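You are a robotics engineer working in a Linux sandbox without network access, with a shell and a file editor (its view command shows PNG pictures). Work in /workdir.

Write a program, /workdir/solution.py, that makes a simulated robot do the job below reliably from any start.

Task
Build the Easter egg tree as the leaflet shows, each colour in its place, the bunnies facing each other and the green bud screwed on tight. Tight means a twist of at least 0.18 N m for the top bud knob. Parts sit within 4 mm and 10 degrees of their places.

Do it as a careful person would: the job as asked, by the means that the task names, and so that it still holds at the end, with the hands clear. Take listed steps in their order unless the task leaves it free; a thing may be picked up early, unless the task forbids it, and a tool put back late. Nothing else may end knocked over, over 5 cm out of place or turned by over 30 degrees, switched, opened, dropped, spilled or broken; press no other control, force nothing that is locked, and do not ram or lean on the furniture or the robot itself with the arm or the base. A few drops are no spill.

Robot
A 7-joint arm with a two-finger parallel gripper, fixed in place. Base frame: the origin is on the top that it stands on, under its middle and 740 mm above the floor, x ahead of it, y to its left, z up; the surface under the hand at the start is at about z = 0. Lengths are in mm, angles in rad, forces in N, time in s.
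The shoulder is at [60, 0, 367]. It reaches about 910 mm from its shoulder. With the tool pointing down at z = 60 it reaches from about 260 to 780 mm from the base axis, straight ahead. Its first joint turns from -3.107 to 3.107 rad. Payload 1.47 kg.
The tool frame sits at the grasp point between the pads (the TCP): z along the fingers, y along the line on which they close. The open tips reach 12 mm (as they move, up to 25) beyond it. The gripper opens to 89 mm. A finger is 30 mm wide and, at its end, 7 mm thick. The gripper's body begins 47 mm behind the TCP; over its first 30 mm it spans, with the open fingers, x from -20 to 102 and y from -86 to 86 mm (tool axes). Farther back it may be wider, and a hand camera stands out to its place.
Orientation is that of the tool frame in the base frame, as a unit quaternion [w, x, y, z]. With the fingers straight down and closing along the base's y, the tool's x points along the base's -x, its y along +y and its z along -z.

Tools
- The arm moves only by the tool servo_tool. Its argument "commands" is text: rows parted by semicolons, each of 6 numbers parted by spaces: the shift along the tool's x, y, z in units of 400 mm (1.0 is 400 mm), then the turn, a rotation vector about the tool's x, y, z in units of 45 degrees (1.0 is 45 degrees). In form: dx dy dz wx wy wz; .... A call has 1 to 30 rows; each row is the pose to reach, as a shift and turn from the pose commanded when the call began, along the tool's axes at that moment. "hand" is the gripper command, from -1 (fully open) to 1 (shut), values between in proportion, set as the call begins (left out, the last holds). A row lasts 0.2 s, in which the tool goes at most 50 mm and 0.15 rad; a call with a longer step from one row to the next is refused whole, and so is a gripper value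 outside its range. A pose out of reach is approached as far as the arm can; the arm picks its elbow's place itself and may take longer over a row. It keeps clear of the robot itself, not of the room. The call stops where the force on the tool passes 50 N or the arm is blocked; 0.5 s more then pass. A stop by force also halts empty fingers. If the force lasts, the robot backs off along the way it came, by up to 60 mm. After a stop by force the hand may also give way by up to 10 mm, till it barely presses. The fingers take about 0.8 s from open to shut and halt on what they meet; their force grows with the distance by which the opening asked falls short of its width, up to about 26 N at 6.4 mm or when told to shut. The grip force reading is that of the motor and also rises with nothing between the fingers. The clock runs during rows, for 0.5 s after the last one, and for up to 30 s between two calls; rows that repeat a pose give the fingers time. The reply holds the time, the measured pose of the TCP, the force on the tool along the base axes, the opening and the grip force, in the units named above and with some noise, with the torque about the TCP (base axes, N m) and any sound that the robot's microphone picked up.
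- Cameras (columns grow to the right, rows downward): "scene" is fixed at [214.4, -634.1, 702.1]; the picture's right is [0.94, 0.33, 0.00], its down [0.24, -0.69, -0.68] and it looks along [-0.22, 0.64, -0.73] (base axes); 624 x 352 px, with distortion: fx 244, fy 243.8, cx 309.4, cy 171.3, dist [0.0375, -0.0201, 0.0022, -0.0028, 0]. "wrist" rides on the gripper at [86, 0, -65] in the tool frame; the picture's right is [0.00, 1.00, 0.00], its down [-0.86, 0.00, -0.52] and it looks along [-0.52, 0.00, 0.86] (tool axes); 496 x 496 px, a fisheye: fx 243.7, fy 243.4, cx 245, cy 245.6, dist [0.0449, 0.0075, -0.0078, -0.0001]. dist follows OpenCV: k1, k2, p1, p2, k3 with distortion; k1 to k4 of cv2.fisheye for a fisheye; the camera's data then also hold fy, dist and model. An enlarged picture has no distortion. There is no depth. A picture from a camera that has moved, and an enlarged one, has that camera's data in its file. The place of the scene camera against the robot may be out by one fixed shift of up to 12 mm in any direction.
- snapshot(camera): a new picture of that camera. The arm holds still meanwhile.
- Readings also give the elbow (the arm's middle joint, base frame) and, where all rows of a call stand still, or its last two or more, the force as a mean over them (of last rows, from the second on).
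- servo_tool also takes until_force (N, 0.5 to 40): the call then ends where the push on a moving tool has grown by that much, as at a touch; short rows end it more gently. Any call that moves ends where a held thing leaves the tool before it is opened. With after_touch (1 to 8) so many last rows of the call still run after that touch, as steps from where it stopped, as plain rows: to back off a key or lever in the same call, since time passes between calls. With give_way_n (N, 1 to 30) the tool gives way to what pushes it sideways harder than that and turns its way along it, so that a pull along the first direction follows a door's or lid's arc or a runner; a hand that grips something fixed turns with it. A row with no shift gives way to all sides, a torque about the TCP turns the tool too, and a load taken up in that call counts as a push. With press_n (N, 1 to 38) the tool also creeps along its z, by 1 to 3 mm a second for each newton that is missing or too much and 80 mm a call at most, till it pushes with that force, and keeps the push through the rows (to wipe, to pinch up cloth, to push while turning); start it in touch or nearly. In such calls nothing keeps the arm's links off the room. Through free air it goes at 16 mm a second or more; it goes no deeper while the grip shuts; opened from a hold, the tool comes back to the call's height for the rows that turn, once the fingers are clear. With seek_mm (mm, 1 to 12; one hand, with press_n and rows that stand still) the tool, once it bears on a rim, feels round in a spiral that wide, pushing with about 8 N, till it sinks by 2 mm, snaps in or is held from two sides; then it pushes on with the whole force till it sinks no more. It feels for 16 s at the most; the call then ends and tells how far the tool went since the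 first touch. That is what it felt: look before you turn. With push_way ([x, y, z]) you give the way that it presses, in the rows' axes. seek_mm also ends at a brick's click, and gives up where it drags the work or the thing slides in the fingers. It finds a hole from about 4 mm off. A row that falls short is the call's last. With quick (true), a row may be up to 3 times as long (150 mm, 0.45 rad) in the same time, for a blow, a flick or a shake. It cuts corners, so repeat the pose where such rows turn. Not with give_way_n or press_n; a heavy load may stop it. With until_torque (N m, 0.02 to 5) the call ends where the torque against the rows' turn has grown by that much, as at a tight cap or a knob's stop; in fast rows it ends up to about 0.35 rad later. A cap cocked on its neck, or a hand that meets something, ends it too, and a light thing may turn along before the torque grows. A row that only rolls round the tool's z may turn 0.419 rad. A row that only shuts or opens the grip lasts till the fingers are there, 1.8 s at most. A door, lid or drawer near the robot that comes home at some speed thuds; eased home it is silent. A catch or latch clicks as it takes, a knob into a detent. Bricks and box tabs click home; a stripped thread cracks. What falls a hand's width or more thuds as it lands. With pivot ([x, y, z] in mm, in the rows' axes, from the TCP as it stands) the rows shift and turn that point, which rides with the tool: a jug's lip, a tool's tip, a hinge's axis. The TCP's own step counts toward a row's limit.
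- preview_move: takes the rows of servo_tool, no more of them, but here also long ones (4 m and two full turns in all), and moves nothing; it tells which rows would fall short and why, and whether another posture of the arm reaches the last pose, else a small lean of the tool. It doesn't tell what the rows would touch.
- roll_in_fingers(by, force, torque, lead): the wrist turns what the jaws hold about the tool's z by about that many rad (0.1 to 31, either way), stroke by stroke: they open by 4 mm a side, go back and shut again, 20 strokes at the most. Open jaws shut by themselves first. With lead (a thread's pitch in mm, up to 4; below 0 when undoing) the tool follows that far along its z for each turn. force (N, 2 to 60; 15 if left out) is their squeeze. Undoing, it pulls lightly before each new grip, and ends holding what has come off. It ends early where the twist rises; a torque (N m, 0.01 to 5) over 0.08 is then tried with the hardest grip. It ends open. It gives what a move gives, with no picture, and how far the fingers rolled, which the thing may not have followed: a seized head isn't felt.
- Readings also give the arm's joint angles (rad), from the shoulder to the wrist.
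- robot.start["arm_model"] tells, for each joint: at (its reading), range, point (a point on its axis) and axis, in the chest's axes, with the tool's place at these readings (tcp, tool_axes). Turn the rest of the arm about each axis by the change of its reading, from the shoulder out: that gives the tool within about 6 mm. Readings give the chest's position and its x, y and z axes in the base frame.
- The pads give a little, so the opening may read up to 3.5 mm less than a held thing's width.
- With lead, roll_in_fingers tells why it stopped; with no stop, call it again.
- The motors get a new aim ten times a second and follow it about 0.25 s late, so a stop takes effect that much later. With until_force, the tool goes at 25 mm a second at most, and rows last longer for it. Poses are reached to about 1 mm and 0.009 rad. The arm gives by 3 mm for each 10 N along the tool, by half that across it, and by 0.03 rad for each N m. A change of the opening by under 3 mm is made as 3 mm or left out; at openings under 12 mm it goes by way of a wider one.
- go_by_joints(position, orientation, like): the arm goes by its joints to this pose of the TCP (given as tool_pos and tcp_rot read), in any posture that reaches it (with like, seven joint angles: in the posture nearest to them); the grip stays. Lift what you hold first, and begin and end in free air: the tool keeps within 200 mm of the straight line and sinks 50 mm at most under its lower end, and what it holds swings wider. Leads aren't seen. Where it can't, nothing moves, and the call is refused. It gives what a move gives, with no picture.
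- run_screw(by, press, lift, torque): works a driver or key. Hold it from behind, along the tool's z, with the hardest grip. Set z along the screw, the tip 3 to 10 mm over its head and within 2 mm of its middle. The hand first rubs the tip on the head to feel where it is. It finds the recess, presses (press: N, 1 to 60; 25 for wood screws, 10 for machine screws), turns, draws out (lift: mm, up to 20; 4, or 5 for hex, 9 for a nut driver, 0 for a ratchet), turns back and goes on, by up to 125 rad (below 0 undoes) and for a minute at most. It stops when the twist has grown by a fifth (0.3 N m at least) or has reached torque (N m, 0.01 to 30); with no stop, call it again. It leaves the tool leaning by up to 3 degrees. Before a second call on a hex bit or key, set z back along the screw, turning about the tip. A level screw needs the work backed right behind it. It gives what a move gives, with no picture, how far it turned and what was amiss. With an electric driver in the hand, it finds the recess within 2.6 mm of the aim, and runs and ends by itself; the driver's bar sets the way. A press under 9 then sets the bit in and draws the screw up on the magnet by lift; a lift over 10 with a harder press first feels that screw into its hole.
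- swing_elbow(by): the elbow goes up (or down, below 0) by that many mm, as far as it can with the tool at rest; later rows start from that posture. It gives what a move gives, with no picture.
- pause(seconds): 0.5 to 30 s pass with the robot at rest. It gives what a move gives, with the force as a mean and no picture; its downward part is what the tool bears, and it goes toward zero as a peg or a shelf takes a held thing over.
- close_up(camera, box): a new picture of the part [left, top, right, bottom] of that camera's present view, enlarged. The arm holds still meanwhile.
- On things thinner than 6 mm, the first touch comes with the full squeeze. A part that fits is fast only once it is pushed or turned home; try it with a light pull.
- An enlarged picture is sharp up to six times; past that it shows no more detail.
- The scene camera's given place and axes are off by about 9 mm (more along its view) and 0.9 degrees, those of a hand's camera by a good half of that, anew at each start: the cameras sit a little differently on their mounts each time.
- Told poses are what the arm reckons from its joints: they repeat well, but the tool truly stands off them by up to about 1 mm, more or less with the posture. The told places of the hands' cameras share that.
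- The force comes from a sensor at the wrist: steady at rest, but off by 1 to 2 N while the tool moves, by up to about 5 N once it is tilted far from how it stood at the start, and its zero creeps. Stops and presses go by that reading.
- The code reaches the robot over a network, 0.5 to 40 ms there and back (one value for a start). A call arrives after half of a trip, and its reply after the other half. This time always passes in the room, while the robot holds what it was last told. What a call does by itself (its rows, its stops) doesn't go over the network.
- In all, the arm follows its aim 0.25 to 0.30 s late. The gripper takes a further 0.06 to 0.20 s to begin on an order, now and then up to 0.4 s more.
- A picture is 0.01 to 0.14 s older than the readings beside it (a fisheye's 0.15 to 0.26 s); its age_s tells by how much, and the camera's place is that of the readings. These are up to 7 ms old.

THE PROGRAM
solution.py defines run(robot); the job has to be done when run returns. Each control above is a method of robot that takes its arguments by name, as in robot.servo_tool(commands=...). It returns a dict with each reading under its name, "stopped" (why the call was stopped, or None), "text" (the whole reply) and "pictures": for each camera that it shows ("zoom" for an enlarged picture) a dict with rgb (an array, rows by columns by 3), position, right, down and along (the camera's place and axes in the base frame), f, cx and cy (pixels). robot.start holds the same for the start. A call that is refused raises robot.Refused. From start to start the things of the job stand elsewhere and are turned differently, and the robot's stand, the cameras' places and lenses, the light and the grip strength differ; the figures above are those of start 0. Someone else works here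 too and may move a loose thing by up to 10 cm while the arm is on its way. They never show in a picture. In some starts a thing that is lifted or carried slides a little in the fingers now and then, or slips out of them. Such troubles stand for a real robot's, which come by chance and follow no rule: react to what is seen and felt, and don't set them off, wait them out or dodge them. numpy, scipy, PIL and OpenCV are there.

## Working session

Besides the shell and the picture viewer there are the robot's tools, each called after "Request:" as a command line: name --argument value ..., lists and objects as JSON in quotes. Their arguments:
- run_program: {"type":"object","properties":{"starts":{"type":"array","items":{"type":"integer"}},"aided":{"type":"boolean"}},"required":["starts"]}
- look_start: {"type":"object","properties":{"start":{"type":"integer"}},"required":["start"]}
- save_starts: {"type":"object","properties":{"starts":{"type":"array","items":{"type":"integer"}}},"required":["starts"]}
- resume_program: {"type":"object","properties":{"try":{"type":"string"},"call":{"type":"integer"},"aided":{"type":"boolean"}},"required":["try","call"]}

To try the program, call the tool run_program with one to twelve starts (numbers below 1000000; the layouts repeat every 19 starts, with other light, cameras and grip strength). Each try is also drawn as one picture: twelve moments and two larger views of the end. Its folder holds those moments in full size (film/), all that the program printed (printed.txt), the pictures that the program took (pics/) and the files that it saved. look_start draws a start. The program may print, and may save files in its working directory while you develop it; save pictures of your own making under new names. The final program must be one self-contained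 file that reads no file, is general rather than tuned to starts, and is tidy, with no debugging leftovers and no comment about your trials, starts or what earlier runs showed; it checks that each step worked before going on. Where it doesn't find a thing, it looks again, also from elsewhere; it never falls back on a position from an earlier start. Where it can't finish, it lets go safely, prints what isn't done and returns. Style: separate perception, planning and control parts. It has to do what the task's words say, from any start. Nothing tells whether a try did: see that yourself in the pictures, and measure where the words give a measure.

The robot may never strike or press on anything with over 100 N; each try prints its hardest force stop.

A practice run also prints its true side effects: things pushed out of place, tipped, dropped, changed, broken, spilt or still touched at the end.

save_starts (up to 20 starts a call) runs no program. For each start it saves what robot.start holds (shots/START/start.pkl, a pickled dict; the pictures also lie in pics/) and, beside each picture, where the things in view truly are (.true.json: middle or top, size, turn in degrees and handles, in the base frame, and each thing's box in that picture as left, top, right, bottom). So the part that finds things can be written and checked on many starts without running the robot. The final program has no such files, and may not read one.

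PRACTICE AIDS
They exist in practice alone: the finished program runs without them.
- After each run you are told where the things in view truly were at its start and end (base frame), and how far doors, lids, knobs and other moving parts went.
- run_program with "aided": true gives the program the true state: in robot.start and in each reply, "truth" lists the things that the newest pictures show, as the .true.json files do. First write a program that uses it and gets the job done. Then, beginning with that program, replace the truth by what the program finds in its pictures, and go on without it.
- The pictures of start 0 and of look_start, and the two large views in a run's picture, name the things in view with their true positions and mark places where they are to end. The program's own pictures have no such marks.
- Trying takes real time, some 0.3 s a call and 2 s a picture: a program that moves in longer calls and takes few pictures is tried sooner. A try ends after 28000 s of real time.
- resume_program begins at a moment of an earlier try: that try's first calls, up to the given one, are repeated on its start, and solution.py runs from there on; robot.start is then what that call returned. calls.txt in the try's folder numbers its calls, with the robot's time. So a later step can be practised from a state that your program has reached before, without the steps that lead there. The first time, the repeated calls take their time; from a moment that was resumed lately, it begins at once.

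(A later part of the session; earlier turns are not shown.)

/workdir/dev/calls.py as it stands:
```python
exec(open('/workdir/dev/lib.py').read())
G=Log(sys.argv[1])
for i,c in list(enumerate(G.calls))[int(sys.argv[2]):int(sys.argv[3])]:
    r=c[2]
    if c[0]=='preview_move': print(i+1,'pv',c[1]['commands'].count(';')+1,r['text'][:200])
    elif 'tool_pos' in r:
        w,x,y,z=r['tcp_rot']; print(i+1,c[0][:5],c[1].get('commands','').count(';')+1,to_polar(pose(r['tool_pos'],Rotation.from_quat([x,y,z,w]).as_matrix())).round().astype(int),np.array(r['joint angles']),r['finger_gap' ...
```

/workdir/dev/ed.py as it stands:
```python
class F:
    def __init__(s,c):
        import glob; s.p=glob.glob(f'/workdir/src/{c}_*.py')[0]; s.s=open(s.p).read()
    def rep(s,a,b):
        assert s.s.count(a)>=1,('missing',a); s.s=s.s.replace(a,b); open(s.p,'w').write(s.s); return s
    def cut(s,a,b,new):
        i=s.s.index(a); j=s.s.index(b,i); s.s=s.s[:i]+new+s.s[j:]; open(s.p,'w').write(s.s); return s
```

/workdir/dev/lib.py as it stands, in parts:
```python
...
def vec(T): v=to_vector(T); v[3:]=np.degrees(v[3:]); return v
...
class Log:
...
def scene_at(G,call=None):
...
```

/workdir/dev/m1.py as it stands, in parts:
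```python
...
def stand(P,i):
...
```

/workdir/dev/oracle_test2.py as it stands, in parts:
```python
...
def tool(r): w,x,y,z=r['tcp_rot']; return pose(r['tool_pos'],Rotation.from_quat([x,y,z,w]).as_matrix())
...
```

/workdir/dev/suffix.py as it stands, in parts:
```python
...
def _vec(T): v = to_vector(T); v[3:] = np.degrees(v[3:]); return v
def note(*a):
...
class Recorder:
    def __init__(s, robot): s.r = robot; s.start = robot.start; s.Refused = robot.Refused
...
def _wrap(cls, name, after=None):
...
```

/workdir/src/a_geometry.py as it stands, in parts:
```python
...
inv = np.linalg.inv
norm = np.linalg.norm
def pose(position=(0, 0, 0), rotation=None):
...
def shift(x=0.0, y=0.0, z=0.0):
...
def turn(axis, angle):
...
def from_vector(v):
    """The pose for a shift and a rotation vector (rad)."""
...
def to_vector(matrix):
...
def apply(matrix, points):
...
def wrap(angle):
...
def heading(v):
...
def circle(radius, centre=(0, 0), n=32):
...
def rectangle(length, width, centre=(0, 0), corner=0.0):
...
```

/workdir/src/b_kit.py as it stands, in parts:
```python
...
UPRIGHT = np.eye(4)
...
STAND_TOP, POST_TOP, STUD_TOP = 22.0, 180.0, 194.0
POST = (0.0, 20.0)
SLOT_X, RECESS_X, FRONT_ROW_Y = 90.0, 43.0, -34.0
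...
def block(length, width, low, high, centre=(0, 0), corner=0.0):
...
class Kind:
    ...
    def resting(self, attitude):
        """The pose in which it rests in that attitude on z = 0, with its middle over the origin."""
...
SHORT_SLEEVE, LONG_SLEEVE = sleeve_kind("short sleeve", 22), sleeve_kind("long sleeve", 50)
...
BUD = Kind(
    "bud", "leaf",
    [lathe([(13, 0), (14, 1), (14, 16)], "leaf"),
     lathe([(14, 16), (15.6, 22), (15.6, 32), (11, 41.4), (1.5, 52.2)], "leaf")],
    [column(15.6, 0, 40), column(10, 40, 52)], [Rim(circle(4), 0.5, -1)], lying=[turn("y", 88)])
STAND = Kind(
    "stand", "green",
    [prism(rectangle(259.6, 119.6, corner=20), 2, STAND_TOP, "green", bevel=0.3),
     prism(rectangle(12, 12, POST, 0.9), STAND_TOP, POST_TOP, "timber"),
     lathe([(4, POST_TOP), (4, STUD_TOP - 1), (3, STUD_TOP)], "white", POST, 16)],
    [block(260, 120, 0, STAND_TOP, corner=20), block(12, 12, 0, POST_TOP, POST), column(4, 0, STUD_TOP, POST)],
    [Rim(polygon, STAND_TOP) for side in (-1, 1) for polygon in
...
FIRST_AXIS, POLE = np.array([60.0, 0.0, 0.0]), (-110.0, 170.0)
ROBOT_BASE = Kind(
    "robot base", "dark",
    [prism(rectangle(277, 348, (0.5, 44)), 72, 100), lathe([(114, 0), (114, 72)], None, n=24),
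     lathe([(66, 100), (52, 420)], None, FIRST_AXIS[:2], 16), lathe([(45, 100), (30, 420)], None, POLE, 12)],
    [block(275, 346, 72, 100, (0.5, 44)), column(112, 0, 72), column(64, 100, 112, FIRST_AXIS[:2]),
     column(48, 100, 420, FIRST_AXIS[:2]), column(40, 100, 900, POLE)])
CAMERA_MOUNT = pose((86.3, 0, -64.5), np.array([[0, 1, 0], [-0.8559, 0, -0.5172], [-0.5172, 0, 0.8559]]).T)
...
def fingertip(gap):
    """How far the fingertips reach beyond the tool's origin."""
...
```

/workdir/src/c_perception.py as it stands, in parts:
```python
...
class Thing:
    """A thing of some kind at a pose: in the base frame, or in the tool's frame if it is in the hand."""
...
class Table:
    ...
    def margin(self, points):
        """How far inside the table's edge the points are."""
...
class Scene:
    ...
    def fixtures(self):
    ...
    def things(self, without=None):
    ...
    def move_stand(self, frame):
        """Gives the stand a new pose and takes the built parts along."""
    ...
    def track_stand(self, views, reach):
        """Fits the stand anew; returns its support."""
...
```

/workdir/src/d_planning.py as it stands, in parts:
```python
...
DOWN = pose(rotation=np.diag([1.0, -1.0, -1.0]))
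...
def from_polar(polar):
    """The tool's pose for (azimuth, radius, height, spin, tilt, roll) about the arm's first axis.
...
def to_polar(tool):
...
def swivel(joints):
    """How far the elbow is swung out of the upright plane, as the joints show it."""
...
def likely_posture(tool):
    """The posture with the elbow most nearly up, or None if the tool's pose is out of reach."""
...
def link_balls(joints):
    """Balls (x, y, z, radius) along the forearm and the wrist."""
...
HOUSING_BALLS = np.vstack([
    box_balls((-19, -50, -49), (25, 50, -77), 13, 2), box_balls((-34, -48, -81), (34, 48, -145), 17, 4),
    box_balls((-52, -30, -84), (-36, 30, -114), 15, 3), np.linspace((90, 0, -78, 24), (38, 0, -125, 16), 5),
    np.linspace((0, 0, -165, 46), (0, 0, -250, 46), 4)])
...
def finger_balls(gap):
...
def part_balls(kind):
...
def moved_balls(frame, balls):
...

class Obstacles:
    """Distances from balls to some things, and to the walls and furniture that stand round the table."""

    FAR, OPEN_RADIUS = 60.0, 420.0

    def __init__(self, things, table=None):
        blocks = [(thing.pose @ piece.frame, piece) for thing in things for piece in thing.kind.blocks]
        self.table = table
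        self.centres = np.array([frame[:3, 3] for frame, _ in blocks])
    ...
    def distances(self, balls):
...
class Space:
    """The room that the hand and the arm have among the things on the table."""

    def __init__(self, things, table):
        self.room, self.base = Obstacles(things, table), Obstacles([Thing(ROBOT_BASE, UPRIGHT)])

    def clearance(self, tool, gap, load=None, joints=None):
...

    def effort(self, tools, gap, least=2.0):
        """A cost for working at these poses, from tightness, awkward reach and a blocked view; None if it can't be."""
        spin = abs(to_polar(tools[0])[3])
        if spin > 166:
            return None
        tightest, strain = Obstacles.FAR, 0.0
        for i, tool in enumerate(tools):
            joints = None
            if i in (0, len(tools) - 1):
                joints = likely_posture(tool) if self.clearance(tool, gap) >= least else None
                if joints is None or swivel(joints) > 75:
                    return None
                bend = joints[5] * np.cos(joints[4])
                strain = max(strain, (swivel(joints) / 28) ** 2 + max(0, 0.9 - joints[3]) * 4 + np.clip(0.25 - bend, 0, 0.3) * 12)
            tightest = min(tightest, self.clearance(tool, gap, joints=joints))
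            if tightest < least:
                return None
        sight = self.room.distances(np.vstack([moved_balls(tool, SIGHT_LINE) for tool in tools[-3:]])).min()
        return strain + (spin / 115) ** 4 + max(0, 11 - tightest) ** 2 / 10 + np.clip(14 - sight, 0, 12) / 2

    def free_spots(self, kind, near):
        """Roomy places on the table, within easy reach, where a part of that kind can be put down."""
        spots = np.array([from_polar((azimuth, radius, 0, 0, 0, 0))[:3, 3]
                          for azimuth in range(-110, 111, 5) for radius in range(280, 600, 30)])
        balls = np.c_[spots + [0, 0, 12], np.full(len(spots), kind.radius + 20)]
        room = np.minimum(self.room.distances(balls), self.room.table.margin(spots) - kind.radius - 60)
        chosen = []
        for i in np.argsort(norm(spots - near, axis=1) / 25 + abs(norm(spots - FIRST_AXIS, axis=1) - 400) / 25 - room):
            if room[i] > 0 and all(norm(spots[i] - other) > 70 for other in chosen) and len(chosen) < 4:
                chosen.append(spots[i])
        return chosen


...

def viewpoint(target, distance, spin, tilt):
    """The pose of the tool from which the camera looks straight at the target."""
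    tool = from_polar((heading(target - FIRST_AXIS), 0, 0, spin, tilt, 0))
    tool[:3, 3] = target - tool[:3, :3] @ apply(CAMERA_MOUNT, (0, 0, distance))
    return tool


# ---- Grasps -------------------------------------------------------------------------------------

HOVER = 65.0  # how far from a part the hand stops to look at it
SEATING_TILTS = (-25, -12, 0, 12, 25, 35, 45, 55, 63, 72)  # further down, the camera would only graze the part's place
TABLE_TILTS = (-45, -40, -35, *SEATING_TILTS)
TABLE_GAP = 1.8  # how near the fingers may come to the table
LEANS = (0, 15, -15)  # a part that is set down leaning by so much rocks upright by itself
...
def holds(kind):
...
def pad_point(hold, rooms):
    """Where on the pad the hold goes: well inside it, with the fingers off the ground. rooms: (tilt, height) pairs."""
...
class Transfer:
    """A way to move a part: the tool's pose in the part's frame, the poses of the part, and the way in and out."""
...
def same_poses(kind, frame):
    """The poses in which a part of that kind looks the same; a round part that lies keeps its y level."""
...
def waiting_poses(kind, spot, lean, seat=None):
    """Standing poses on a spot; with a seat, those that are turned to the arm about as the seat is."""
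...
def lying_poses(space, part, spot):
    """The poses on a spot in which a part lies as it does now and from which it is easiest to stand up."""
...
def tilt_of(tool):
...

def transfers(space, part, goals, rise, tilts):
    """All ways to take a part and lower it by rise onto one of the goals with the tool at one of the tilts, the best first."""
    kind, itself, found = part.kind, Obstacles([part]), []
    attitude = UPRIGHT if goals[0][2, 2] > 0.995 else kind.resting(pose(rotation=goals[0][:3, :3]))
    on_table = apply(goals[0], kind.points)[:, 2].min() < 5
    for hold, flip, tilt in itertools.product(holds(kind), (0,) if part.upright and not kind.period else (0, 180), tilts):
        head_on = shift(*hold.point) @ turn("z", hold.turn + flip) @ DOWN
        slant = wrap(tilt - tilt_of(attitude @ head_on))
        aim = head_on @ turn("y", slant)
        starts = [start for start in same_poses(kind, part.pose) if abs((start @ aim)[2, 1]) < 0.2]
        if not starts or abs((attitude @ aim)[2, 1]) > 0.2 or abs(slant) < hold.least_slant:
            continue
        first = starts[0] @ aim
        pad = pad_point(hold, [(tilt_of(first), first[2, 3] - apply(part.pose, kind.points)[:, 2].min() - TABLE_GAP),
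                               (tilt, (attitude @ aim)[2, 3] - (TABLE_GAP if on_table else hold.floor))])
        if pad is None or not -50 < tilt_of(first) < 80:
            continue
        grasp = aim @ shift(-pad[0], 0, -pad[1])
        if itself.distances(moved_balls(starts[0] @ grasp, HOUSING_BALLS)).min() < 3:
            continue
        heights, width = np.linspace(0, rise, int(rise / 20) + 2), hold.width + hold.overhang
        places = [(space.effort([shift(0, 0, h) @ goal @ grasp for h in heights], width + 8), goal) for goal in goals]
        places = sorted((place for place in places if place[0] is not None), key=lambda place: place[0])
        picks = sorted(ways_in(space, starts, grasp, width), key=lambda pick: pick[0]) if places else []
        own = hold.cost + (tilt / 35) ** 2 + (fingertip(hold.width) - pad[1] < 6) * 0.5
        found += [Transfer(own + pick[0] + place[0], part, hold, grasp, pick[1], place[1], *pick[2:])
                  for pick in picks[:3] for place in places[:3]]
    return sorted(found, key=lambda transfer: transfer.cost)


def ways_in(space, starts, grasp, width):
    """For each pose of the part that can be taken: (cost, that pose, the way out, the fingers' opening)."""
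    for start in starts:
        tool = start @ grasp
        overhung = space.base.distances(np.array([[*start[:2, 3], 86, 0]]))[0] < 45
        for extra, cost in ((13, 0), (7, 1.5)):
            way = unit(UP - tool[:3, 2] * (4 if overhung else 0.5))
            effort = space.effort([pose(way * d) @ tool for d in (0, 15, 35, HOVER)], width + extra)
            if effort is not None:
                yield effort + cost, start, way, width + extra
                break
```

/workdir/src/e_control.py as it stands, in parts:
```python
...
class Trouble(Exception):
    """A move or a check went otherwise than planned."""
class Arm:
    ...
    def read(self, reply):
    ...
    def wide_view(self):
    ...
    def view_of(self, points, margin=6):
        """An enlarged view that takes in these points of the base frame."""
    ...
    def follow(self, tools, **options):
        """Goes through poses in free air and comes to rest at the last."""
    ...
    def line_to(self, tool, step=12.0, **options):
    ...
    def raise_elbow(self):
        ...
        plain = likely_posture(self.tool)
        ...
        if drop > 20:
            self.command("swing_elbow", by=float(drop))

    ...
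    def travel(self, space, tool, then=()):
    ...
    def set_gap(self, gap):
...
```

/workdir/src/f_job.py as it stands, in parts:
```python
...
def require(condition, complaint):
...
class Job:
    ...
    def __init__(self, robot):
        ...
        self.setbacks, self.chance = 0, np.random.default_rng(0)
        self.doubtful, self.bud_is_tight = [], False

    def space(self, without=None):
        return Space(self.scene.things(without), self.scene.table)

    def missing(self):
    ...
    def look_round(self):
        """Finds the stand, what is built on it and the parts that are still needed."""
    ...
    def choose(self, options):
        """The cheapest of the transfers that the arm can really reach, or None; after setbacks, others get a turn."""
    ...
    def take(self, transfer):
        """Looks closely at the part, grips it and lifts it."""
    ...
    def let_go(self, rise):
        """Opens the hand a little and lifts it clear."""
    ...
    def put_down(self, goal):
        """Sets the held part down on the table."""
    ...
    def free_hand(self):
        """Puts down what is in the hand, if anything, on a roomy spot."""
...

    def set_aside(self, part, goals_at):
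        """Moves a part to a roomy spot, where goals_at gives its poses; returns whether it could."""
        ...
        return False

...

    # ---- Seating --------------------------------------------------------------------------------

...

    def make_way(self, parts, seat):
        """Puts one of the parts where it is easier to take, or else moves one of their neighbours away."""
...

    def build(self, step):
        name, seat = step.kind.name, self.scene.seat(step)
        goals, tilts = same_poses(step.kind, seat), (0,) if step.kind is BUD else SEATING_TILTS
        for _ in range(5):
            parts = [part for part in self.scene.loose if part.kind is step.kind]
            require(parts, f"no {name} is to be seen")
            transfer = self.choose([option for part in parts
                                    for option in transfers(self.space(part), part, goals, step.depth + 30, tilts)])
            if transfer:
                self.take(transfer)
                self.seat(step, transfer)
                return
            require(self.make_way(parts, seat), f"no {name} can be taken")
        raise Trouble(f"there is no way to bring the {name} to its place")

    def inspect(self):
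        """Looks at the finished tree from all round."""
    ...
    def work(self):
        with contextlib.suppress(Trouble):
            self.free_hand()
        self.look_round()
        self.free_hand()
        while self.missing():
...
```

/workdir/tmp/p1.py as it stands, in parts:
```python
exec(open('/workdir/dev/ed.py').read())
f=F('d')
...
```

```bash
cd /workdir; cat > dev/h_stand.py <<'E'

def DEV_HOOK(job):
    job.look_round(); arm, scene = job.arm, job.scene
    if abs(scene.stand.pose[0, 3] - 468) > 10: return
    grasps = [shift(*POST, 168) @ turn("z", a) @ DOWN for a in (0, 180)]
    grasp = min(grasps, key=lambda g: abs(to_polar(scene.stand.pose @ g)[3]))
    arm.set_gap(30); arm.travel(job.space(), shift(0, 0, 65) @ scene.stand.pose @ grasp)
    views = [arm.wide_view(), arm.view_of(apply(scene.stand.pose, [(*POST, 100), (*POST, 194)]))]
    scene.track_stand(views, 3)
    arm.line_to(scene.stand.pose @ grasp, 5, until_force=4); note('f', arm.force, arm.torque)
    arm.set_gap(0); note('gap', arm.gap, arm.force, arm.torque * 100)
    for i in range(5): arm.follow([shift(0, 0, 2) @ arm.tool]); note('lift', arm.tool[2, 3], arm.force, arm.torque * 100)
    arm.wide_view()
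    best = None
    for dx, dy, a in itertools.product(range(-100, 101, 20), range(-100, 101, 20), (-35, 35)):
        if 60 < np.hypot(dx, dy) < 85:
            goal = shift(dx, dy) @ scene.stand.pose @ turn("z", a); o = Obstacles([t for t in scene.things() if t is not scene.stand])
            c = min(o.distances(moved_balls(shift(dx * k, dy * k) @ scene.stand.pose @ turn("z", a * k), part_balls(STAND))).min() for k in (0.3, 0.6, 1))
            if best is None or c > best[0]: best = (c, goal)
    note('goal', best[0], _vec(inv(scene.stand.pose) @ best[1])); goal = best[1]
    arm.line_to(shift(0, 0, 10) @ goal @ grasp, 4); note('f', arm.force, arm.torque * 100)
    arm.line_to(goal @ grasp, 2); note('f', arm.force, arm.torque * 100)
    arm.set_gap(30); scene.move_stand(goal); job.let_go(65)
    views = [arm.wide_view(), arm.view_of(apply(scene.stand.pose, [(*POST, 100), (*POST, 194)]))]
    scene.track_stand(views, 4)
E
python3 dev/make.py hook dev/h_stand.py
```

```text
(no output)
```

Request:
run_program --starts '[15,12,14,17,18]'

```text
start 15: the program ran to its end; ended at 139 s after 120 calls; force stops 0; side effects: none; picture: runs/048_start15/film.png
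truly, at the start (base frame, mm): tree stand middle [468.0, 38.0, 97.0], turned 12.0 degrees; short trunk sleeve middle [306.0, 432.0, 11.0], turned -5.0 degrees; long branch middle [220.0, 207.0, 12.0], turned 113.0 degrees; painted egg middle [484.0, -215.0, 21.0], turned -49.0 degrees; painted egg middle [250.0, -133.0, 21.0], turned 10.0 degrees; painted egg middle [267.0, 23.0, 21.0], turned 161.0 degrees; painted egg middle [115.0, -261.0, 21.0], turned -12.0 degrees; long trunk sleeve middle [269.0, 607.0, 25.0], turned -6.0 degrees; medium branch middle [162.0, 421.0, 12.0], turned 21.0 degrees; painted egg middle [224.0, -433.0, 21.0], turned 1.0 degrees; painted egg middle [429.0, -354.0, 21.0], turned -101.0 degrees; long trunk sleeve middle [356.0, 390.0, 25.0], turned 1.0 degrees; short branch middle [390.0, 520.0, 12.0], turned 165.0 degrees; painted egg middle [173.0, -155.0, 21.0], turned 49.0 degrees; painted egg middle [168.0, -236.0, 21.0], turned 6.0 degrees; wooden bunny middle [388.0, -103.0, 38.0], turned -75.0 degrees
truly, at the end (base frame, mm): tree stand middle [528.0, 19.0, 97.0], turned -23.0 degrees; short trunk sleeve middle [306.0, 432.0, 11.0], turned -5.0 degrees; long branch middle [220.0, 207.0, 12.0], turned 113.0 degrees; painted egg middle [484.0, -215.0, 21.0], turned -49.0 degrees; painted egg middle [250.0, -133.0, 21.0], turned 10.0 degrees; painted egg middle [267.0, 23.0, 21.0], turned 161.0 degrees; painted egg middle [115.0, -261.0, 21.0], turned -12.0 degrees; long trunk sleeve middle [269.0, 607.0, 25.0], turned -6.0 degrees; medium branch middle [162.0, 421.0, 12.0], turned 21.0 degrees; painted egg middle [224.0, -433.0, 21.0], turned 1.0 degrees; painted egg middle [429.0, -354.0, 21.0], turned -101.0 degrees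; long trunk sleeve middle [356.0, 390.0, 25.0], turned 1.0 degrees; short branch middle [390.0, 520.0, 12.0], turned 165.0 degrees; painted egg middle [173.0, -155.0, 21.0], turned 49.0 degrees; painted egg middle [168.0, -236.0, 21.0], turned 6.0 degrees; wooden bunny middle [388.0, -103.0, 38.0], turned -75.0 degrees
120 calls 54 pics 116s (robot 47s)

start 12: the program ran to its end; ended at 84 s after 96 calls; force stops 0; side effects: none; picture: runs/048_start12/film.png
truly, at the start (base frame, mm): tree stand middle [249.0, 41.0, 97.0], turned 87.0 degrees; short trunk sleeve middle [397.0, 385.0, 11.0], turned -147.0 degrees; long branch middle [79.0, 302.0, 12.0], turned -54.0 degrees; painted egg middle [392.0, 67.0, 21.0], turned 47.0 degrees; painted egg middle [125.0, -263.0, 21.0], turned -115.0 degrees; painted egg middle [353.0, -201.0, 21.0], turned 123.0 degrees; painted egg middle [65.0, -374.0, 21.0], turned 129.0 degrees; long trunk sleeve middle [409.0, 179.0, 25.0], turned -39.0 degrees; medium branch middle [198.0, 486.0, 12.0], turned -88.0 degrees; painted egg middle [274.0, -397.0, 21.0], turned -32.0 degrees; painted egg middle [186.0, -351.0, 21.0], turned 25.0 degrees; long trunk sleeve middle [304.0, 374.0, 25.0], turned -85.0 degrees; short branch middle [291.0, 300.0, 12.0], turned 19.0 degrees; painted egg middle [387.0, -444.0, 21.0], turned 68.0 degrees; painted egg middle [382.0, -379.0, 21.0], turned 156.0 degrees; wooden bunny middle [275.0, -175.0, 38.0], turned -110.0 degrees
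truly, at the end (base frame, mm): tree stand middle [249.0, 41.0, 97.0], turned 87.0 degrees; short trunk sleeve middle [397.0, 385.0, 11.0], turned -147.0 degrees; long branch middle [79.0, 302.0, 12.0], turned -54.0 degrees; painted egg middle [392.0, 67.0, 21.0], turned 47.0 degrees; painted egg middle [125.0, -263.0, 21.0], turned -115.0 degrees; painted egg middle [353.0, -201.0, 21.0], turned 123.0 degrees; painted egg middle [65.0, -374.0, 21.0], turned 129.0 degrees; long trunk sleeve middle [409.0, 179.0, 25.0], turned -39.0 degrees; medium branch middle [198.0, 486.0, 12.0], turned -88.0 degrees; painted egg middle [274.0, -397.0, 21.0], turned -32.0 degrees; painted egg middle [186.0, -351.0, 21.0], turned 25.0 degrees; long trunk sleeve middle [304.0, 374.0, 25.0], turned -85.0 degrees; short branch middle [291.0, 300.0, 12.0], turned 19.0 degrees; painted egg middle [387.0, -444.0, 21.0], turned 68.0 degrees; painted egg middle [382.0, -379.0, 21.0], turned 156.0 degrees; wooden bunny middle [275.0, -175.0, 38.0], turned -110.0 degrees
96 calls 46 pics 100s (robot 35s)

start 14: the program ran to its end; ended at 84 s after 95 calls; force stops 0; side effects: none; picture: runs/048_start14/film.png
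truly, at the start (base frame, mm): tree stand middle [222.0, 204.0, 97.0], turned -112.0 degrees; short trunk sleeve middle [359.0, 507.0, 11.0], turned 64.0 degrees; long branch middle [320.0, 412.0, 12.0], turned -2.0 degrees; painted egg middle [362.0, 271.0, 21.0], turned -167.0 degrees; painted egg middle [237.0, -72.0, 21.0], turned 141.0 degrees; painted egg middle [118.0, -192.0, 21.0], turned 81.0 degrees; painted egg middle [389.0, -145.0, 21.0], turned 92.0 degrees; long trunk sleeve middle [363.0, 662.0, 25.0], turned 177.0 degrees; medium branch middle [19.0, 400.0, 12.0], turned -64.0 degrees; painted egg middle [240.0, -134.0, 21.0], turned 102.0 degrees; painted egg middle [549.0, 201.0, 21.0], turned 152.0 degrees; long trunk sleeve middle [421.0, 588.0, 25.0], turned 117.0 degrees; short branch middle [251.0, 651.0, 12.0], turned 52.0 degrees; painted egg middle [190.0, 0.0, 21.0], turned 10.0 degrees; painted egg middle [531.0, 92.0, 21.0], turned -163.0 degrees; wooden bunny middle [349.0, 13.0, 38.0], turned -89.0 degrees
truly, at the end (base frame, mm): tree stand middle [222.0, 204.0, 97.0], turned -112.0 degrees; short trunk sleeve middle [359.0, 507.0, 11.0], turned 64.0 degrees; long branch middle [320.0, 412.0, 12.0], turned -2.0 degrees; painted egg middle [362.0, 271.0, 21.0], turned -167.0 degrees; painted egg middle [237.0, -72.0, 21.0], turned 141.0 degrees; painted egg middle [118.0, -192.0, 21.0], turned 81.0 degrees; painted egg middle [389.0, -145.0, 21.0], turned 92.0 degrees; long trunk sleeve middle [363.0, 662.0, 25.0], turned 177.0 degrees; medium branch middle [19.0, 400.0, 12.0], turned -64.0 degrees; painted egg middle [240.0, -134.0, 21.0], turned 102.0 degrees; painted egg middle [549.0, 201.0, 21.0], turned 152.0 degrees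; long trunk sleeve middle [421.0, 588.0, 25.0], turned 117.0 degrees; short branch middle [251.0, 651.0, 12.0], turned 52.0 degrees; painted egg middle [190.0, 0.0, 21.0], turned 10.0 degrees; painted egg middle [531.0, 92.0, 21.0], turned -163.0 degrees; wooden bunny middle [349.0, 13.0, 38.0], turned -89.0 degrees
95 calls 46 pics 106s (robot 35s)

start 17: the program ran to its end; ended at 119 s after 100 calls; force stops 0; side effects: none; picture: runs/048_start17/film.png
truly, at the start (base frame, mm): tree stand middle [229.0, 123.0, 97.0], turned -90.0 degrees; short trunk sleeve middle [270.0, 530.0, 11.0], turned 71.0 degrees; long branch middle [319.0, 331.0, 12.0], turned 4.0 degrees; painted egg middle [444.0, -176.0, 21.0], turned 103.0 degrees; painted egg middle [503.0, -15.0, 21.0], turned 87.0 degrees; painted egg middle [223.0, -94.0, 21.0], turned -104.0 degrees; painted egg middle [338.0, -231.0, 21.0], turned 50.0 degrees; long trunk sleeve middle [326.0, 507.0, 25.0], turned 30.0 degrees; medium branch middle [227.0, 602.0, 12.0], turned -163.0 degrees; painted egg middle [447.0, -15.0, 21.0], turned 170.0 degrees; painted egg middle [306.0, -161.0, 21.0], turned 12.0 degrees; long trunk sleeve middle [427.0, 412.0, 25.0], turned -24.0 degrees; short branch middle [300.0, 413.0, 12.0], turned -13.0 degrees; painted egg middle [416.0, -297.0, 21.0], turned -140.0 degrees; painted egg middle [157.0, -374.0, 21.0], turned 25.0 degrees; wooden bunny middle [352.0, -1.0, 38.0], turned -65.0 degrees
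truly, at the end (base frame, mm): tree stand middle [229.0, 123.0, 97.0], turned -90.0 degrees; short trunk sleeve middle [270.0, 530.0, 11.0], turned 71.0 degrees; long branch middle [319.0, 331.0, 12.0], turned 4.0 degrees; painted egg middle [444.0, -176.0, 21.0], turned 103.0 degrees; painted egg middle [503.0, -15.0, 21.0], turned 87.0 degrees; painted egg middle [223.0, -94.0, 21.0], turned -104.0 degrees; painted egg middle [338.0, -231.0, 21.0], turned 50.0 degrees; long trunk sleeve middle [326.0, 507.0, 25.0], turned 30.0 degrees; medium branch middle [227.0, 602.0, 12.0], turned -163.0 degrees; painted egg middle [447.0, -15.0, 21.0], turned 170.0 degrees; painted egg middle [306.0, -161.0, 21.0], turned 12.0 degrees; long trunk sleeve middle [427.0, 412.0, 25.0], turned -24.0 degrees; short branch middle [300.0, 413.0, 12.0], turned -13.0 degrees; painted egg middle [416.0, -297.0, 21.0], turned -140.0 degrees; wooden bunny middle [352.0, -1.0, 38.0], turned -65.0 degrees; potted wooden tulip middle [71.0, -232.0, 31.0], turned -116.0 degrees
[99] EXC a move was refused: 420.3826927128969 is not a number from -400 to 400
99 calls 43 pics 99s (robot 40s)

start 18: the program ran to its end; ended at 91 s after 99 calls; force stops 0; side effects: none; picture: runs/048_start18/film.png
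truly, at the start (base frame, mm): tree stand middle [258.0, 5.0, 97.0], turned -79.0 degrees; short trunk sleeve middle [20.0, 286.0, 11.0], turned 64.0 degrees; long branch middle [273.0, 196.0, 12.0], turned -8.0 degrees; painted egg middle [269.0, -313.0, 21.0], turned 142.0 degrees; painted egg middle [563.0, -226.0, 21.0], turned 97.0 degrees; painted egg middle [203.0, -276.0, 21.0], turned -170.0 degrees; painted egg middle [185.0, -439.0, 21.0], turned -29.0 degrees; long trunk sleeve middle [376.0, 455.0, 25.0], turned -60.0 degrees; medium branch middle [280.0, 290.0, 12.0], turned 3.0 degrees; painted egg middle [404.0, -272.0, 21.0], turned -113.0 degrees; painted egg middle [472.0, -116.0, 21.0], turned 118.0 degrees; long trunk sleeve middle [417.0, 259.0, 25.0], turned 20.0 degrees; short branch middle [303.0, 465.0, 12.0], turned -87.0 degrees; painted egg middle [140.0, -274.0, 21.0], turned -165.0 degrees; painted egg middle [401.0, -92.0, 21.0], turned 151.0 degrees; wooden bunny middle [277.0, -227.0, 38.0], turned -108.0 degrees
truly, at the end (base frame, mm): tree stand middle [258.0, 5.0, 97.0], turned -79.0 degrees; short trunk sleeve middle [20.0, 286.0, 11.0], turned 64.0 degrees; long branch middle [273.0, 196.0, 12.0], turned -8.0 degrees; painted egg middle [269.0, -313.0, 21.0], turned 142.0 degrees; painted egg middle [563.0, -226.0, 21.0], turned 97.0 degrees; painted egg middle [203.0, -276.0, 21.0], turned -170.0 degrees; painted egg middle [185.0, -439.0, 21.0], turned -29.0 degrees; long trunk sleeve middle [376.0, 455.0, 25.0], turned -60.0 degrees; medium branch middle [280.0, 290.0, 12.0], turned 3.0 degrees; painted egg middle [404.0, -272.0, 21.0], turned -113.0 degrees; painted egg middle [472.0, -116.0, 21.0], turned 118.0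 degrees; long trunk sleeve middle [417.0, 259.0, 25.0], turned 20.0 degrees; short branch middle [303.0, 465.0, 12.0], turned -87.0 degrees; painted egg middle [140.0, -274.0, 21.0], turned -165.0 degrees; painted egg middle [401.0, -92.0, 21.0], turned 151.0 degrees; wooden bunny middle [277.0, -227.0, 38.0], turned -108.0 degrees
99 calls 46 pics 107s (robot 36s)
```

```bash
cd /workdir; grep -v 'confirm\|presence' runs/048_start15/notes.txt | tail -16; dev/n 048_start1[2478]; python3 dev/calls.py 048_start17 60 100 | cut -c1-200
```

```text
[95] swing_elbow None [430.8 176.4 264. ]  
[99]  #2 calibrate stand [-0.   2.   2.   0.   0.1  0.2] s0.96 
[99] LOOKED mount [-1.4 -4.7  3.6 -0.5 -0.1 -0.2] found 19 of 19 ['bud']
[103] swing_elbow None [464.6  57.3 233.4]  
[105]  #63 track_stand stand [ 0.  -0.   0.2  0.1  0.1  0. ] s0.97 
[106] f [ 0.1 -0.1 -0.3] [0. 0. 0.]
[107] gap 11.9 [-0.9  0.   0.7] [ 7.  3. -1.]
[108] lift 168.02903987561876 [ 0.6  0.9 -5.2] [-2. 10.  4.]
[109] lift 169.22903987561878 [-0.1  0.2 -8.7] [10. 11. -4.]
[110] lift 171.72903987561878 [ -0.1   0.  -10.9] [16.  3.  0.]
[111] lift 173.72903987561878 [  0.    0.1 -11. ] [15.  3.  0.]
[112] lift 175.62903987561876 [  0.   0. -11.] [16.  4.  0.]
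[113] goal 46.20837691657674 [ 54.5 -32.1   0.2   0.    0.  -35. ]
[114] f [  0.    0.1 -10.8] [19. -6.  0.]
[115] f [ -0.2   0.4 -10.1] [ 10. -25.   8.]
[120]  #64 track_stand stand [-0.8  1.1  0.   0.1  0.   0.1] s0.96 
== 048_start12
[96] LOOKED mount [ 3.3 -2.3 -5.   0.1 -0.  -0.2] found 19 of 19 ['bud']
== 048_start14
[95] LOOKED mount [ 2.   3.3 -1.1 -0.3  0.3  0.2] found 19 of 19 ['bud']
== 048_start17
[99] TROUBLE in command a move was refused: 420.3826927128969 is not a number from -400 to 400
[99] EXC a move was refused: 420.3826927128969 is not a number from -400 to 400
== 048_start18
[99] LOOKED mount [-1.6 -2.   4.4 -0.3  0.2 -0.1] found 19 of 19 ['bud']
63 pv 1 every row is in reach
64 servo 8 [100 349 400  90  31   0] [ 0.64 -0.45  0.62  2.21  0.71  1.63 -2.22] 88.8 [0.1, 0.3, -0.4] 
68 pv 2 every row is in reach
69 servo 14 [ 70 329 380  45  15   0] [ 0.29 -0.82  0.58  2.48  0.68  1.36 -1.42] 88.8 [0.0, -0.2, -0.4] 
70 swing 1 [ 70 329 380  45  15   0] [ 0.75 -0.68  0.26  2.5   0.43  1.2  -1.18] 88.8 [0.2, 0.1, -0.3] 
71 pv 3 every row is in reach
72 servo 17 [ -2 232 264 117  58   1] [ 0.58 -0.06 -1.12  2.44  0.45  1.62 -2.73] 88.8 [-0.3, 0.2, 0.0] 
73 servo 3 [ -2 232 264 117  58   0] [ 0.58 -0.06 -1.12  2.44  0.45  1.62 -2.73] 30.0 [0.1, 0.0, 0.1] 
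77 pv 2 every row is in reach
78 servo 11 [ 54 220 303  72   5   0] [ 0.67 -0.99  0.16  2.84  0.23  1.27 -1.51] 30.0 [0.1, 0.0, 0.1] 
79 servo 3 [ 54 220 303  72   5   0] [ 0.67 -0.99  0.16  2.84  0.23  1.27 -1.51] 14.8 [0.1, -0.2, 0.0] 
82 pv 3 every row is in reach
83 servo 16 [ 36 300 295   0   0   0] [ 0.1  -0.63  0.49  2.63  0.31  1.11 -0.28] 14.8 [0.3, 0.3, -0.2] 
84 servo 3 [ 36 300 295   0   0   0] [ 0.1  -0.63  0.49  2.63  0.31  1.11 -0.28] 14.8 [-0.1, 0.3, -0.1] 
87 pv 3 every row is in reach
88 servo 16 [ 18 221 301 -72   5   0] [-0.15 -1.07  0.45  2.84  0.34  1.29  0.95] 14.8 [0.2, 0.1, -0.1] 
89 swing 1 [ 18 221 301 -72   5   0] [ 0.15 -0.98  0.2   2.85  0.1   1.24  1.19] 14.8 [-0.1, -0.1, -0.4] 
90 servo 3 [ 18 221 301 -72   5   0] [ 0.15 -0.98  0.2   2.85  0.1   1.24  1.19] 14.8 [0.2, 0.3, -0.3] 
93 pv 1 every row is in reach
94 servo 8 [ 18 344 380 -72   5   0] [ 0.06 -0.5   0.25  2.35  0.04  1.25  1.22] 14.8 [0.1, -0.1, 0.0] 
95 pv 1 every row is in reach
96 servo 4 [ 18 344 380 -72   5   0] [ 0.06 -0.5   0.25  2.35  0.04  1.25  1.22] 14.8 [0.2, 0.0, -0.2] 
97 pv 6 every row is in reach
98 servo 22 [ 60 231 236  24   5   0] [ 0.98 -0.9   0.04  3.02  0.09  0.94 -0.5 ] 14.8 [0.2, 0.2, 0.1] 
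99 servo 14 [ 83 170 157  77   5   0] [ 2.12 -2.02 -1.49  3.16 -1.42  1.95 -0.63] 14.8 [0.3, 0.2, -0.2] 
```

```bash
cd /workdir; cat > tmp/p2.py <<'E'
exec(open('/workdir/dev/ed.py').read())
f=F('d')
f.rep('''    def __init__(self, things, table):
        self.room, self.base = Obstacles(things, table), Obstacles([Thing(ROBOT_BASE, UPRIGHT)])
''','''    def __init__(self, things, table, reserved=None):
        """Nothing is to be put down among the balls reserved."""
        self.room, self.base = Obstacles(things, table), Obstacles([Thing(ROBOT_BASE, UPRIGHT)])
        self.reserved, self.known_efforts = reserved, {}
''')
f.rep('''        spin = abs(to_polar(tools[0])[3])
        if spin > 166:
''','''        key = (gap, np.round(tools, 3).tobytes())
        if key not in self.known_efforts:
            self.known_efforts[key] = self.reckon_effort(tools, gap)
        return self.known_efforts[key]

    def reckon_effort(self, tools, gap, least=2.0):
        spin = abs(to_polar(tools[0])[3])
        if spin > 166:
''')
f.rep('def effort(self, tools, gap, least=2.0):','def effort(self, tools, gap):')
f.rep('def free_spots(self, kind, near):','def free_spots(self, kind, near, count=4):')
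f.rep('''        chosen = []
        for i in np.argsort(norm(spots - near''','''        if self.reserved is not None:
            apart = norm(balls[:, None, :3] - self.reserved[:, :3], axis=2) - self.reserved[:, 3] - balls[:, 3:]
            room = np.minimum(room, apart.min(1) - kind.radius)
        chosen = []
        for i in np.argsort(norm(spots - near''')
f.rep('and len(chosen) < 4:','and len(chosen) < count:')
f.cut('def viewpoint(','# ---- Grasps','''def viewpoint(target, distance, spin, tilt):
    """The pose of the tool from which the camera looks straight at the target; farther off where the arm is cramped."""
    tool = from_polar((heading(target - FIRST_AXIS), 0, 0, spin, tilt, 0))
    for extra in (0, 50, 100, 150):
        tool[:3, 3] = target - tool[:3, :3] @ apply(CAMERA_MOUNT, (0, 0, distance + extra))
        joints = likely_posture(tool)
        if joints is not None and joints[3] < 2.97 and swivel(joints) < 50:
            break
    return tool


''')
f.cut('def transfers(space','def ways_in(','''def grasps(part, goal, tilts):
    """(cost, hold, grasp, fitting poses of the part) for taking a part and setting it at goal with the tool at a tilt."""
    kind, itself = part.kind, Obstacles([part])
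    attitude = UPRIGHT if goal[2, 2] > 0.995 else kind.resting(pose(rotation=goal[:3, :3]))
    on_table = apply(goal, kind.points)[:, 2].min() < 5
    for hold, flip, tilt in itertools.product(holds(kind), (0,) if part.upright and not kind.period else (0, 180), tilts):
        head_on = shift(*hold.point) @ turn("z", hold.turn + flip) @ DOWN
        slant = wrap(tilt - tilt_of(attitude @ head_on))
        aim = head_on @ turn("y", slant)
        starts = [start for start in same_poses(kind, part.pose) if abs((start @ aim)[2, 1]) < 0.2]
        if not starts or abs((attitude @ aim)[2, 1]) > 0.2 or abs(slant) < hold.least_slant:
            continue
        first = starts[0] @ aim
        pad = pad_point(hold, [(tilt_of(first), first[2, 3] - apply(part.pose, kind.points)[:, 2].min() - TABLE_GAP),
                               (tilt, (attitude @ aim)[2, 3] - (TABLE_GAP if on_table else hold.floor))])
        if pad is None or not -50 < tilt_of(first) < 80:
            continue
        grasp = aim @ shift(-pad[0], 0, -pad[1])
        if itself.distances(moved_balls(starts[0] @ grasp, HOUSING_BALLS)).min() >= 3:
            yield hold.cost + (tilt / 35) ** 2 + (fingertip(hold.width) - pad[1] < 6) * 0.5, hold, grasp, starts


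def ways_down(space, goals, grasp, width, rise):
    """For each goal onto which a part can be lowered by rise: (cost, that goal)."""
    heights = np.linspace(0, rise, int(rise / 20) + 2)
    for goal in goals:
        effort = space.effort([shift(0, 0, height) @ goal @ grasp for height in heights], width + 8)
        if effort is not None:
            yield effort, goal


''')
s=open('/workdir/src/d_planning.py').read()
s+='''

def cheapest(options, count):
    return sorted(options, key=lambda option: option[0])[:count]


def transfers(space, part, goals, rise, tilts):
    """All ways to take a part and lower it by rise onto one of the goals, the best first."""
    found = []
    for cost, hold, grasp, starts in grasps(part, goals[0], tilts):
        width = hold.width + hold.overhang
        places = cheapest(ways_down(space, goals, grasp, width, rise), 3)
        picks = cheapest(ways_in(space, starts, grasp, width), 3) if places else []
        found += [Transfer(cost + pick[0] + place[0], part, hold, grasp, pick[1], place[1], *pick[2:])
                  for pick in picks for place in places]
    return sorted(found, key=lambda transfer: transfer.cost)


def step_transfers(space, part, step, seat):
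    """All ways to take a part to the seat of a step, the best first."""
    return transfers(space, part, same_poses(step.kind, seat), step.depth + 30, (0,) if step.kind is BUD else SEATING_TILTS)


def seatings(space, step, seat):
    """The three easiest ways to lower a part onto its seat, wherever it was taken: (cost, the tool's pose, its opening)."""
    found, goals = [], same_poses(step.kind, seat)[::1 if step.kind.period else 2]
    for cost, hold, grasp, _ in cheapest(grasps(Thing(step.kind, UPRIGHT), seat, SEATING_TILTS), None):
        if len(found) < 3 or cost < found[-1][0]:
            width = hold.width + hold.overhang
            ways = ways_down(space, goals, grasp, width, step.depth + 30)
            found = cheapest(found + [(cost + effort, goal @ grasp, width + 8) for effort, goal in ways], 3)
    return found


def relay_places(space, part, step, seat):
    """For the spots from which a part is easiest to take to its seat, the poses in which to stand it there."""
    kind, found = part.kind, []
    for spot in space.free_spots(kind, part.centre, 16):
        frames = waiting_poses(kind, spot, 0, seat)
        for group in [[frame] for frame in frames] if kind.period else [frames]:
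            onward = step_transfers(space, Thing(kind, group[0]), step, seat)[:6]
            if onward and (norm((spot - part.centre)[:2]) > 40 or kind.period and group[0][:3, 0] @ part.pose[:3, 0] < 0.9):
                found.append((np.mean([transfer.cost for transfer in onward]) + 6 - len(onward), group))
    return [group for _, group in cheapest(found, 6)]


# ---- The stand's place --------------------------------------------------------------------------

LOW_SEAT = 50.0  # seats below this height are the ones that may be out of reach
POST_GRASPS = [shift(*POST, POST_TOP - 12) @ turn("z", angle) @ DOWN for angle in (0, 180)]


def stand_sweep(start, goal):
    """The balls that the stand passes through on its way."""
    change = to_vector(inv(start) @ goal)
    return np.vstack([moved_balls(start @ from_vector(change * share), part_balls(STAND)) for share in (0.25, 0.5, 0.75, 1)])


def in_the_way(parts, balls):
    return [part for part in parts if Obstacles([part]).distances(balls).min() < 8]


def stand_strain(scene, steps, frame):
    """How hard it is to reach the low seats that are still empty, with the stand at frame."""
    things, strain = [scene.leaflet, Thing(STAND, frame)], 0
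    for step in steps:
        if step.seat[2, 3] < LOW_SEAT and step not in scene.built:
            costs = [cost for cost, _, _ in seatings(Space(things, scene.table), step, frame @ step.seat)]
            strain += np.mean((costs + [30] * 3)[:3]) + 100 * (not costs)
        things.append(Thing(step.kind, frame @ step.seat))
    return strain


def stand_move(scene, steps, worth):
    """(goal, grasp) for moving the stand to where the work is easier by more than worth; None if there is no such place."""
    if any(step.seat[2, 3] > LOW_SEAT for step in scene.built):
        return None
    start, space, options = scene.stand.pose, Space([scene.leaflet], scene.table), []
    seats = np.array([step.seat[:3, 3] for step in steps if step.seat[2, 3] < LOW_SEAT])
    for offset, angle in itertools.product([(0, 0), *circle(44, n=8), *circle(90, n=12)], (0, -12, 12, -25, 25)):
        goal = shift(*offset) @ start @ turn("z", angle)
        balls = stand_sweep(start, goal)
        efforts = [(space.effort([start @ grasp, goal @ grasp], 30), grasp) for grasp in POST_GRASPS]
        efforts = cheapest([option for option in efforts if option[0] is not None], 1)
        if efforts and min(space.room.distances(balls).min(), scene.table.margin(balls[:, :3]).min()) > 25:
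            cost = norm(offset) / 20 + abs(angle) / 20 + sum(3 + part.kind.radius / 8 for part in in_the_way(scene.loose, balls))
            crowding = (230 - norm((apply(goal, seats) - FIRST_AXIS)[:, :2], axis=1)).clip(0).max() / 4
            options.append((cost + crowding, cost, goal, efforts[0][1]))
    options = [(stand_strain(scene, steps, goal) + cost, goal, grasp) for _, cost, goal, grasp in cheapest(options, 10)]
    for strain, goal, grasp in cheapest(options, 1):
        if strain + worth < stand_strain(scene, steps, start):
            return goal, grasp
    return None
'''
open('/workdir/src/d_planning.py','w').write(s)
f=F('e')
f.rep('by=float(drop))','by=float(min(drop, 400)))')
f=F('f')
f.rep('''        self.doubtful, self.bud_is_tight = [], False
''','''        self.doubtful, self.bud_is_tight, self.reserved = [], False, None
''')
f.rep('self.scene.things(without), self.scene.table)','self.scene.things(without), self.scene.table, self.reserved)')
f.cut('    def set_aside(','    # ---- Seating','''    # ---- Making way -----------------------------------------------------------------------------

    def set_aside(self, part, places):
        """Moves a part to the first of the places (lists of poses on the table) that it can; returns whether it did."""
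        for goals in places:
            transfer = goals and self.choose(transfers(self.space(part), part, goals, 40, TABLE_TILTS))
            if transfer:
                self.take(transfer)
                self.put_down(transfer.goal)
                return True
        return False

    def stand_aside(self, part):
        """Stands a part on a roomy spot; failing that, lays it where it is easy to stand up. Returns whether it did."""
        space = self.space(part)
        spots = space.free_spots(part.kind, part.centre)
        leans = (0,) if part.upright else LEANS
        return (self.set_aside(part, (waiting_poses(part.kind, spot, lean) for lean in leans for spot in spots))
                or not part.upright and self.set_aside(part, (lying_poses(space, part, spot) for spot in spots)))

    def clear_out(self, balls):
        """Moves the loose parts out of these balls; returns whether there were any."""
        parts, self.reserved = in_the_way(self.scene.loose, balls), balls
        try:
            for part in parts:
                require(self.stand_aside(part), f"the {part.kind.name} is in the way")
        finally:
            self.reserved = None
        return bool(parts)

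    def make_way(self, step, parts):
        """Clears the way to a seat, or puts one of the parts where it is easier to take, or moves a neighbour away."""
        scene, seat = self.scene, self.scene.seat(step)
        if not seatings(self.space(), step, seat):
            ways = seatings(Space(scene.fixtures(), scene.table), step, seat)
            return any(self.clear_out(arm_balls(tool, gap)) for _, tool, gap in ways)
        neighbours = [(norm(other.centre - part.centre) - other.kind.radius - part.kind.radius, other)
                      for part in parts for other in scene.loose if other not in parts]
        return (any(self.set_aside(part, relay_places(self.space(part), part, step, seat)) if part.upright
                    else self.stand_aside(part) for part in parts)
                or any(self.stand_aside(other) for distance, other in cheapest(neighbours, None) if distance < 90))

    def place_stand(self):
        """Where the stand is awkward to work at, takes it by its post and sets it down at a better place nearby."""
        arm, scene = self.arm, self.scene
        move = stand_move(scene, self.steps, max(7 - 3 * self.setbacks, 0))
        if not move:
            return
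        goal, grasp = move
        self.clear_out(stand_sweep(scene.stand.pose, goal))
        arm.set_gap(30)
        arm.travel(self.space(), shift(0, 0, HOVER) @ scene.stand.pose @ grasp, then=[scene.stand.pose @ grasp])
        self.check_stand()
        try:
            arm.line_to(scene.stand.pose @ grasp, 5, until_force=4)
            arm.set_gap(0)
            require(abs(arm.gap - POST_WIDTH) < 3, "the post is not between the fingers")
            arm.line_to(shift(0, 0, 9) @ arm.tool, 2)
            arm.line_to(shift(0, 0, 9) @ goal @ grasp, 4, until_force=8)
            arm.line_to(goal @ grasp, 2)
        finally:
            arm.set_gap(30)
            frame = arm.tool @ inv(grasp)
            scene.move_stand(shift(*frame[:2, 3], scene.stand.pose[2, 3]) @ turn("z", heading(frame[:2, 0])))
            self.let_go(HOVER)
        self.check_stand()

    def check_stand(self):
        """Finds the stand anew from above its post."""
        post = apply(self.scene.stand.pose, [(*POST, STAND_TOP), (*POST, STUD_TOP)])
        views = [self.arm.wide_view(), self.arm.view_of(post)]
        require(self.scene.track_stand(views, 4) > 0.5, "the stand is not where it should be")

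''')
f.cut('    def make_way(self, parts, seat):','    def inspect(','''    def build(self, step):
        name, seat = step.kind.name, self.scene.seat(step)
        for _ in range(5):
            parts = [part for part in self.scene.loose if part.kind is step.kind]
            require(parts, f"no {name} is to be seen")
            transfer = self.choose([option for part in parts for option in step_transfers(self.space(part), part, step, seat)])
            if transfer:
                self.take(transfer)
                self.seat(step, transfer)
                return
            require(self.make_way(step, parts), f"no {name} can be brought to its place")
        raise Trouble(f"there is no way to bring the {name} to its place")

''')
f.rep('''        self.free_hand()
        while self.missing():''','''        self.free_hand()
        self.place_stand()
        while self.missing():''')
f=F('d')
f.rep('''class Obstacles:''','''def arm_balls(tool, gap):
    """The hand and the forearm as they are likely to be with the tool at that pose."""
    return np.r_[moved_balls(tool, np.r_[finger_balls(round(gap)), HOUSING_BALLS]), link_balls(likely_posture(tool))]


class Obstacles:''')
f=F('b')
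f.rep('POST = (0.0, 20.0)','POST, POST_WIDTH = (0.0, 20.0), 12.0')
f.rep('rectangle(12, 12, POST, 0.9)','rectangle(POST_WIDTH, POST_WIDTH, POST, 0.9)')
f.rep('block(12, 12, 0, POST_TOP, POST)','block(POST_WIDTH, POST_WIDTH, 0, POST_TOP, POST)')
E
python3 tmp/p2.py; cat >> dev/suffix.py <<'E'
_stand_move = stand_move
def stand_move(scene, steps, worth):
    r = _stand_move(scene, steps, worth)
    if r: note('MOVE STAND', r[0][:2, 3] - scene.stand.pose[:2, 3], _vec(inv(scene.stand.pose) @ r[0])[5].round(), '!')
    return r
_wrap(Job, 'place_stand', _keep)
E
cat > tmp/e9.py <<'E'
exec(open('/workdir/dev/lib.py').read())
for r in sys.argv[1:]:
    G=Log(r); s=scene_at(G,min(G.L['states'])); t=time.time(); s0=stand_strain(s,s.steps,s.stand.pose); t1=time.time()-t
    m=stand_move(s,s.steps,-100)
    print(r,round(s0),round(t1,1),round(time.time()-t),m and (round(stand_strain(s,s.steps,m[0])),(m[0]-s.stand.pose)[:2,3].round(),vec(inv(s.stand.pose)@m[0])[5].round(),[p.kind.name for p in in_the_way(s.loose,stand_sweep(s.stand.pose,m[0]))]),flush=True)
E
(python3 tmp/e9.py 047_start10 048_start12 048_start14 037_start3 047_start9 & python3 tmp/e9.py 048_start18 048_start15 047_start11 036 042; wait)
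```

```text
048_start18 51 0.9 12 (39, array([0., 0.]), np.float64(-12.0), [])
047_start10 61 0.8 12 (38, array([  0., -44.]), np.float64(-25.0), [])
048_start15 38 0.7 10 (36, array([0., 0.]), np.float64(12.0), [])
048_start12 154 0.9 12 (44, array([44.,  0.]), np.float64(0.0), [])
047_start11 39 0.9 12 (37, array([0., 0.]), np.float64(25.0), [])
048_start14 285 0.7 11 (40, array([44.,  0.]), np.float64(25.0), [])
037_start3 168 0.8 13 (38, array([44.,  0.]), np.float64(-0.0), [])
036 45 0.9 13 (38, array([90.,  0.]), np.float64(-12.0), [])
047_start9 48 1.0 11 (38, array([31., 31.]), np.float64(12.0), [])
042 35 1.0 12 (35, array([0., 0.]), np.float64(-0.0), [])
```

```bash
cd /workdir; cat > tmp/e10.py <<'E'
exec(open('/workdir/dev/lib.py').read())
G=Log('047_start9'); s=scene_at(G,272); step=s.steps[4]; part=next(p for p in s.loose if p.kind is SHORT_SLEEVE); sp=Space(s.things(part),s.table); t=time.time()
for g in relay_places(sp,part,step,s.seat(step)):
    o=step_transfers(sp,Thing(part.kind,g[0]),step,s.seat(step)); print(g[0][:2,3],len(o),o[0].cost,to_polar(o[0].start@o[0].grasp).round())
print(time.time()-t)
E
python3 tmp/e10.py; python3 dev/make.py
```

```text
[435.88 136.81] 9 12.368171208239124 [ 18. 402.  27. 102.  63.  -0.]
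[533.3  126.82] 9 12.472192784189431 [ 14. 490.  27.  91.  63.   0.]
[548.14  42.71] 9 12.528070918822277 [  4. 489.  27.  86.  63.   0.]
[483.47  74.67] 9 12.427609614771452 [  9. 431.  27.  96.  63.   0.]
[542.56 -85.09] 9 12.6210208131323 [ -9. 488.  27. -81.  63.   0.]
[ 531.28 -219.76] 9 12.639065298128006 [-24. 518.  27. -81.  63.   0.]
1.877842903137207
```

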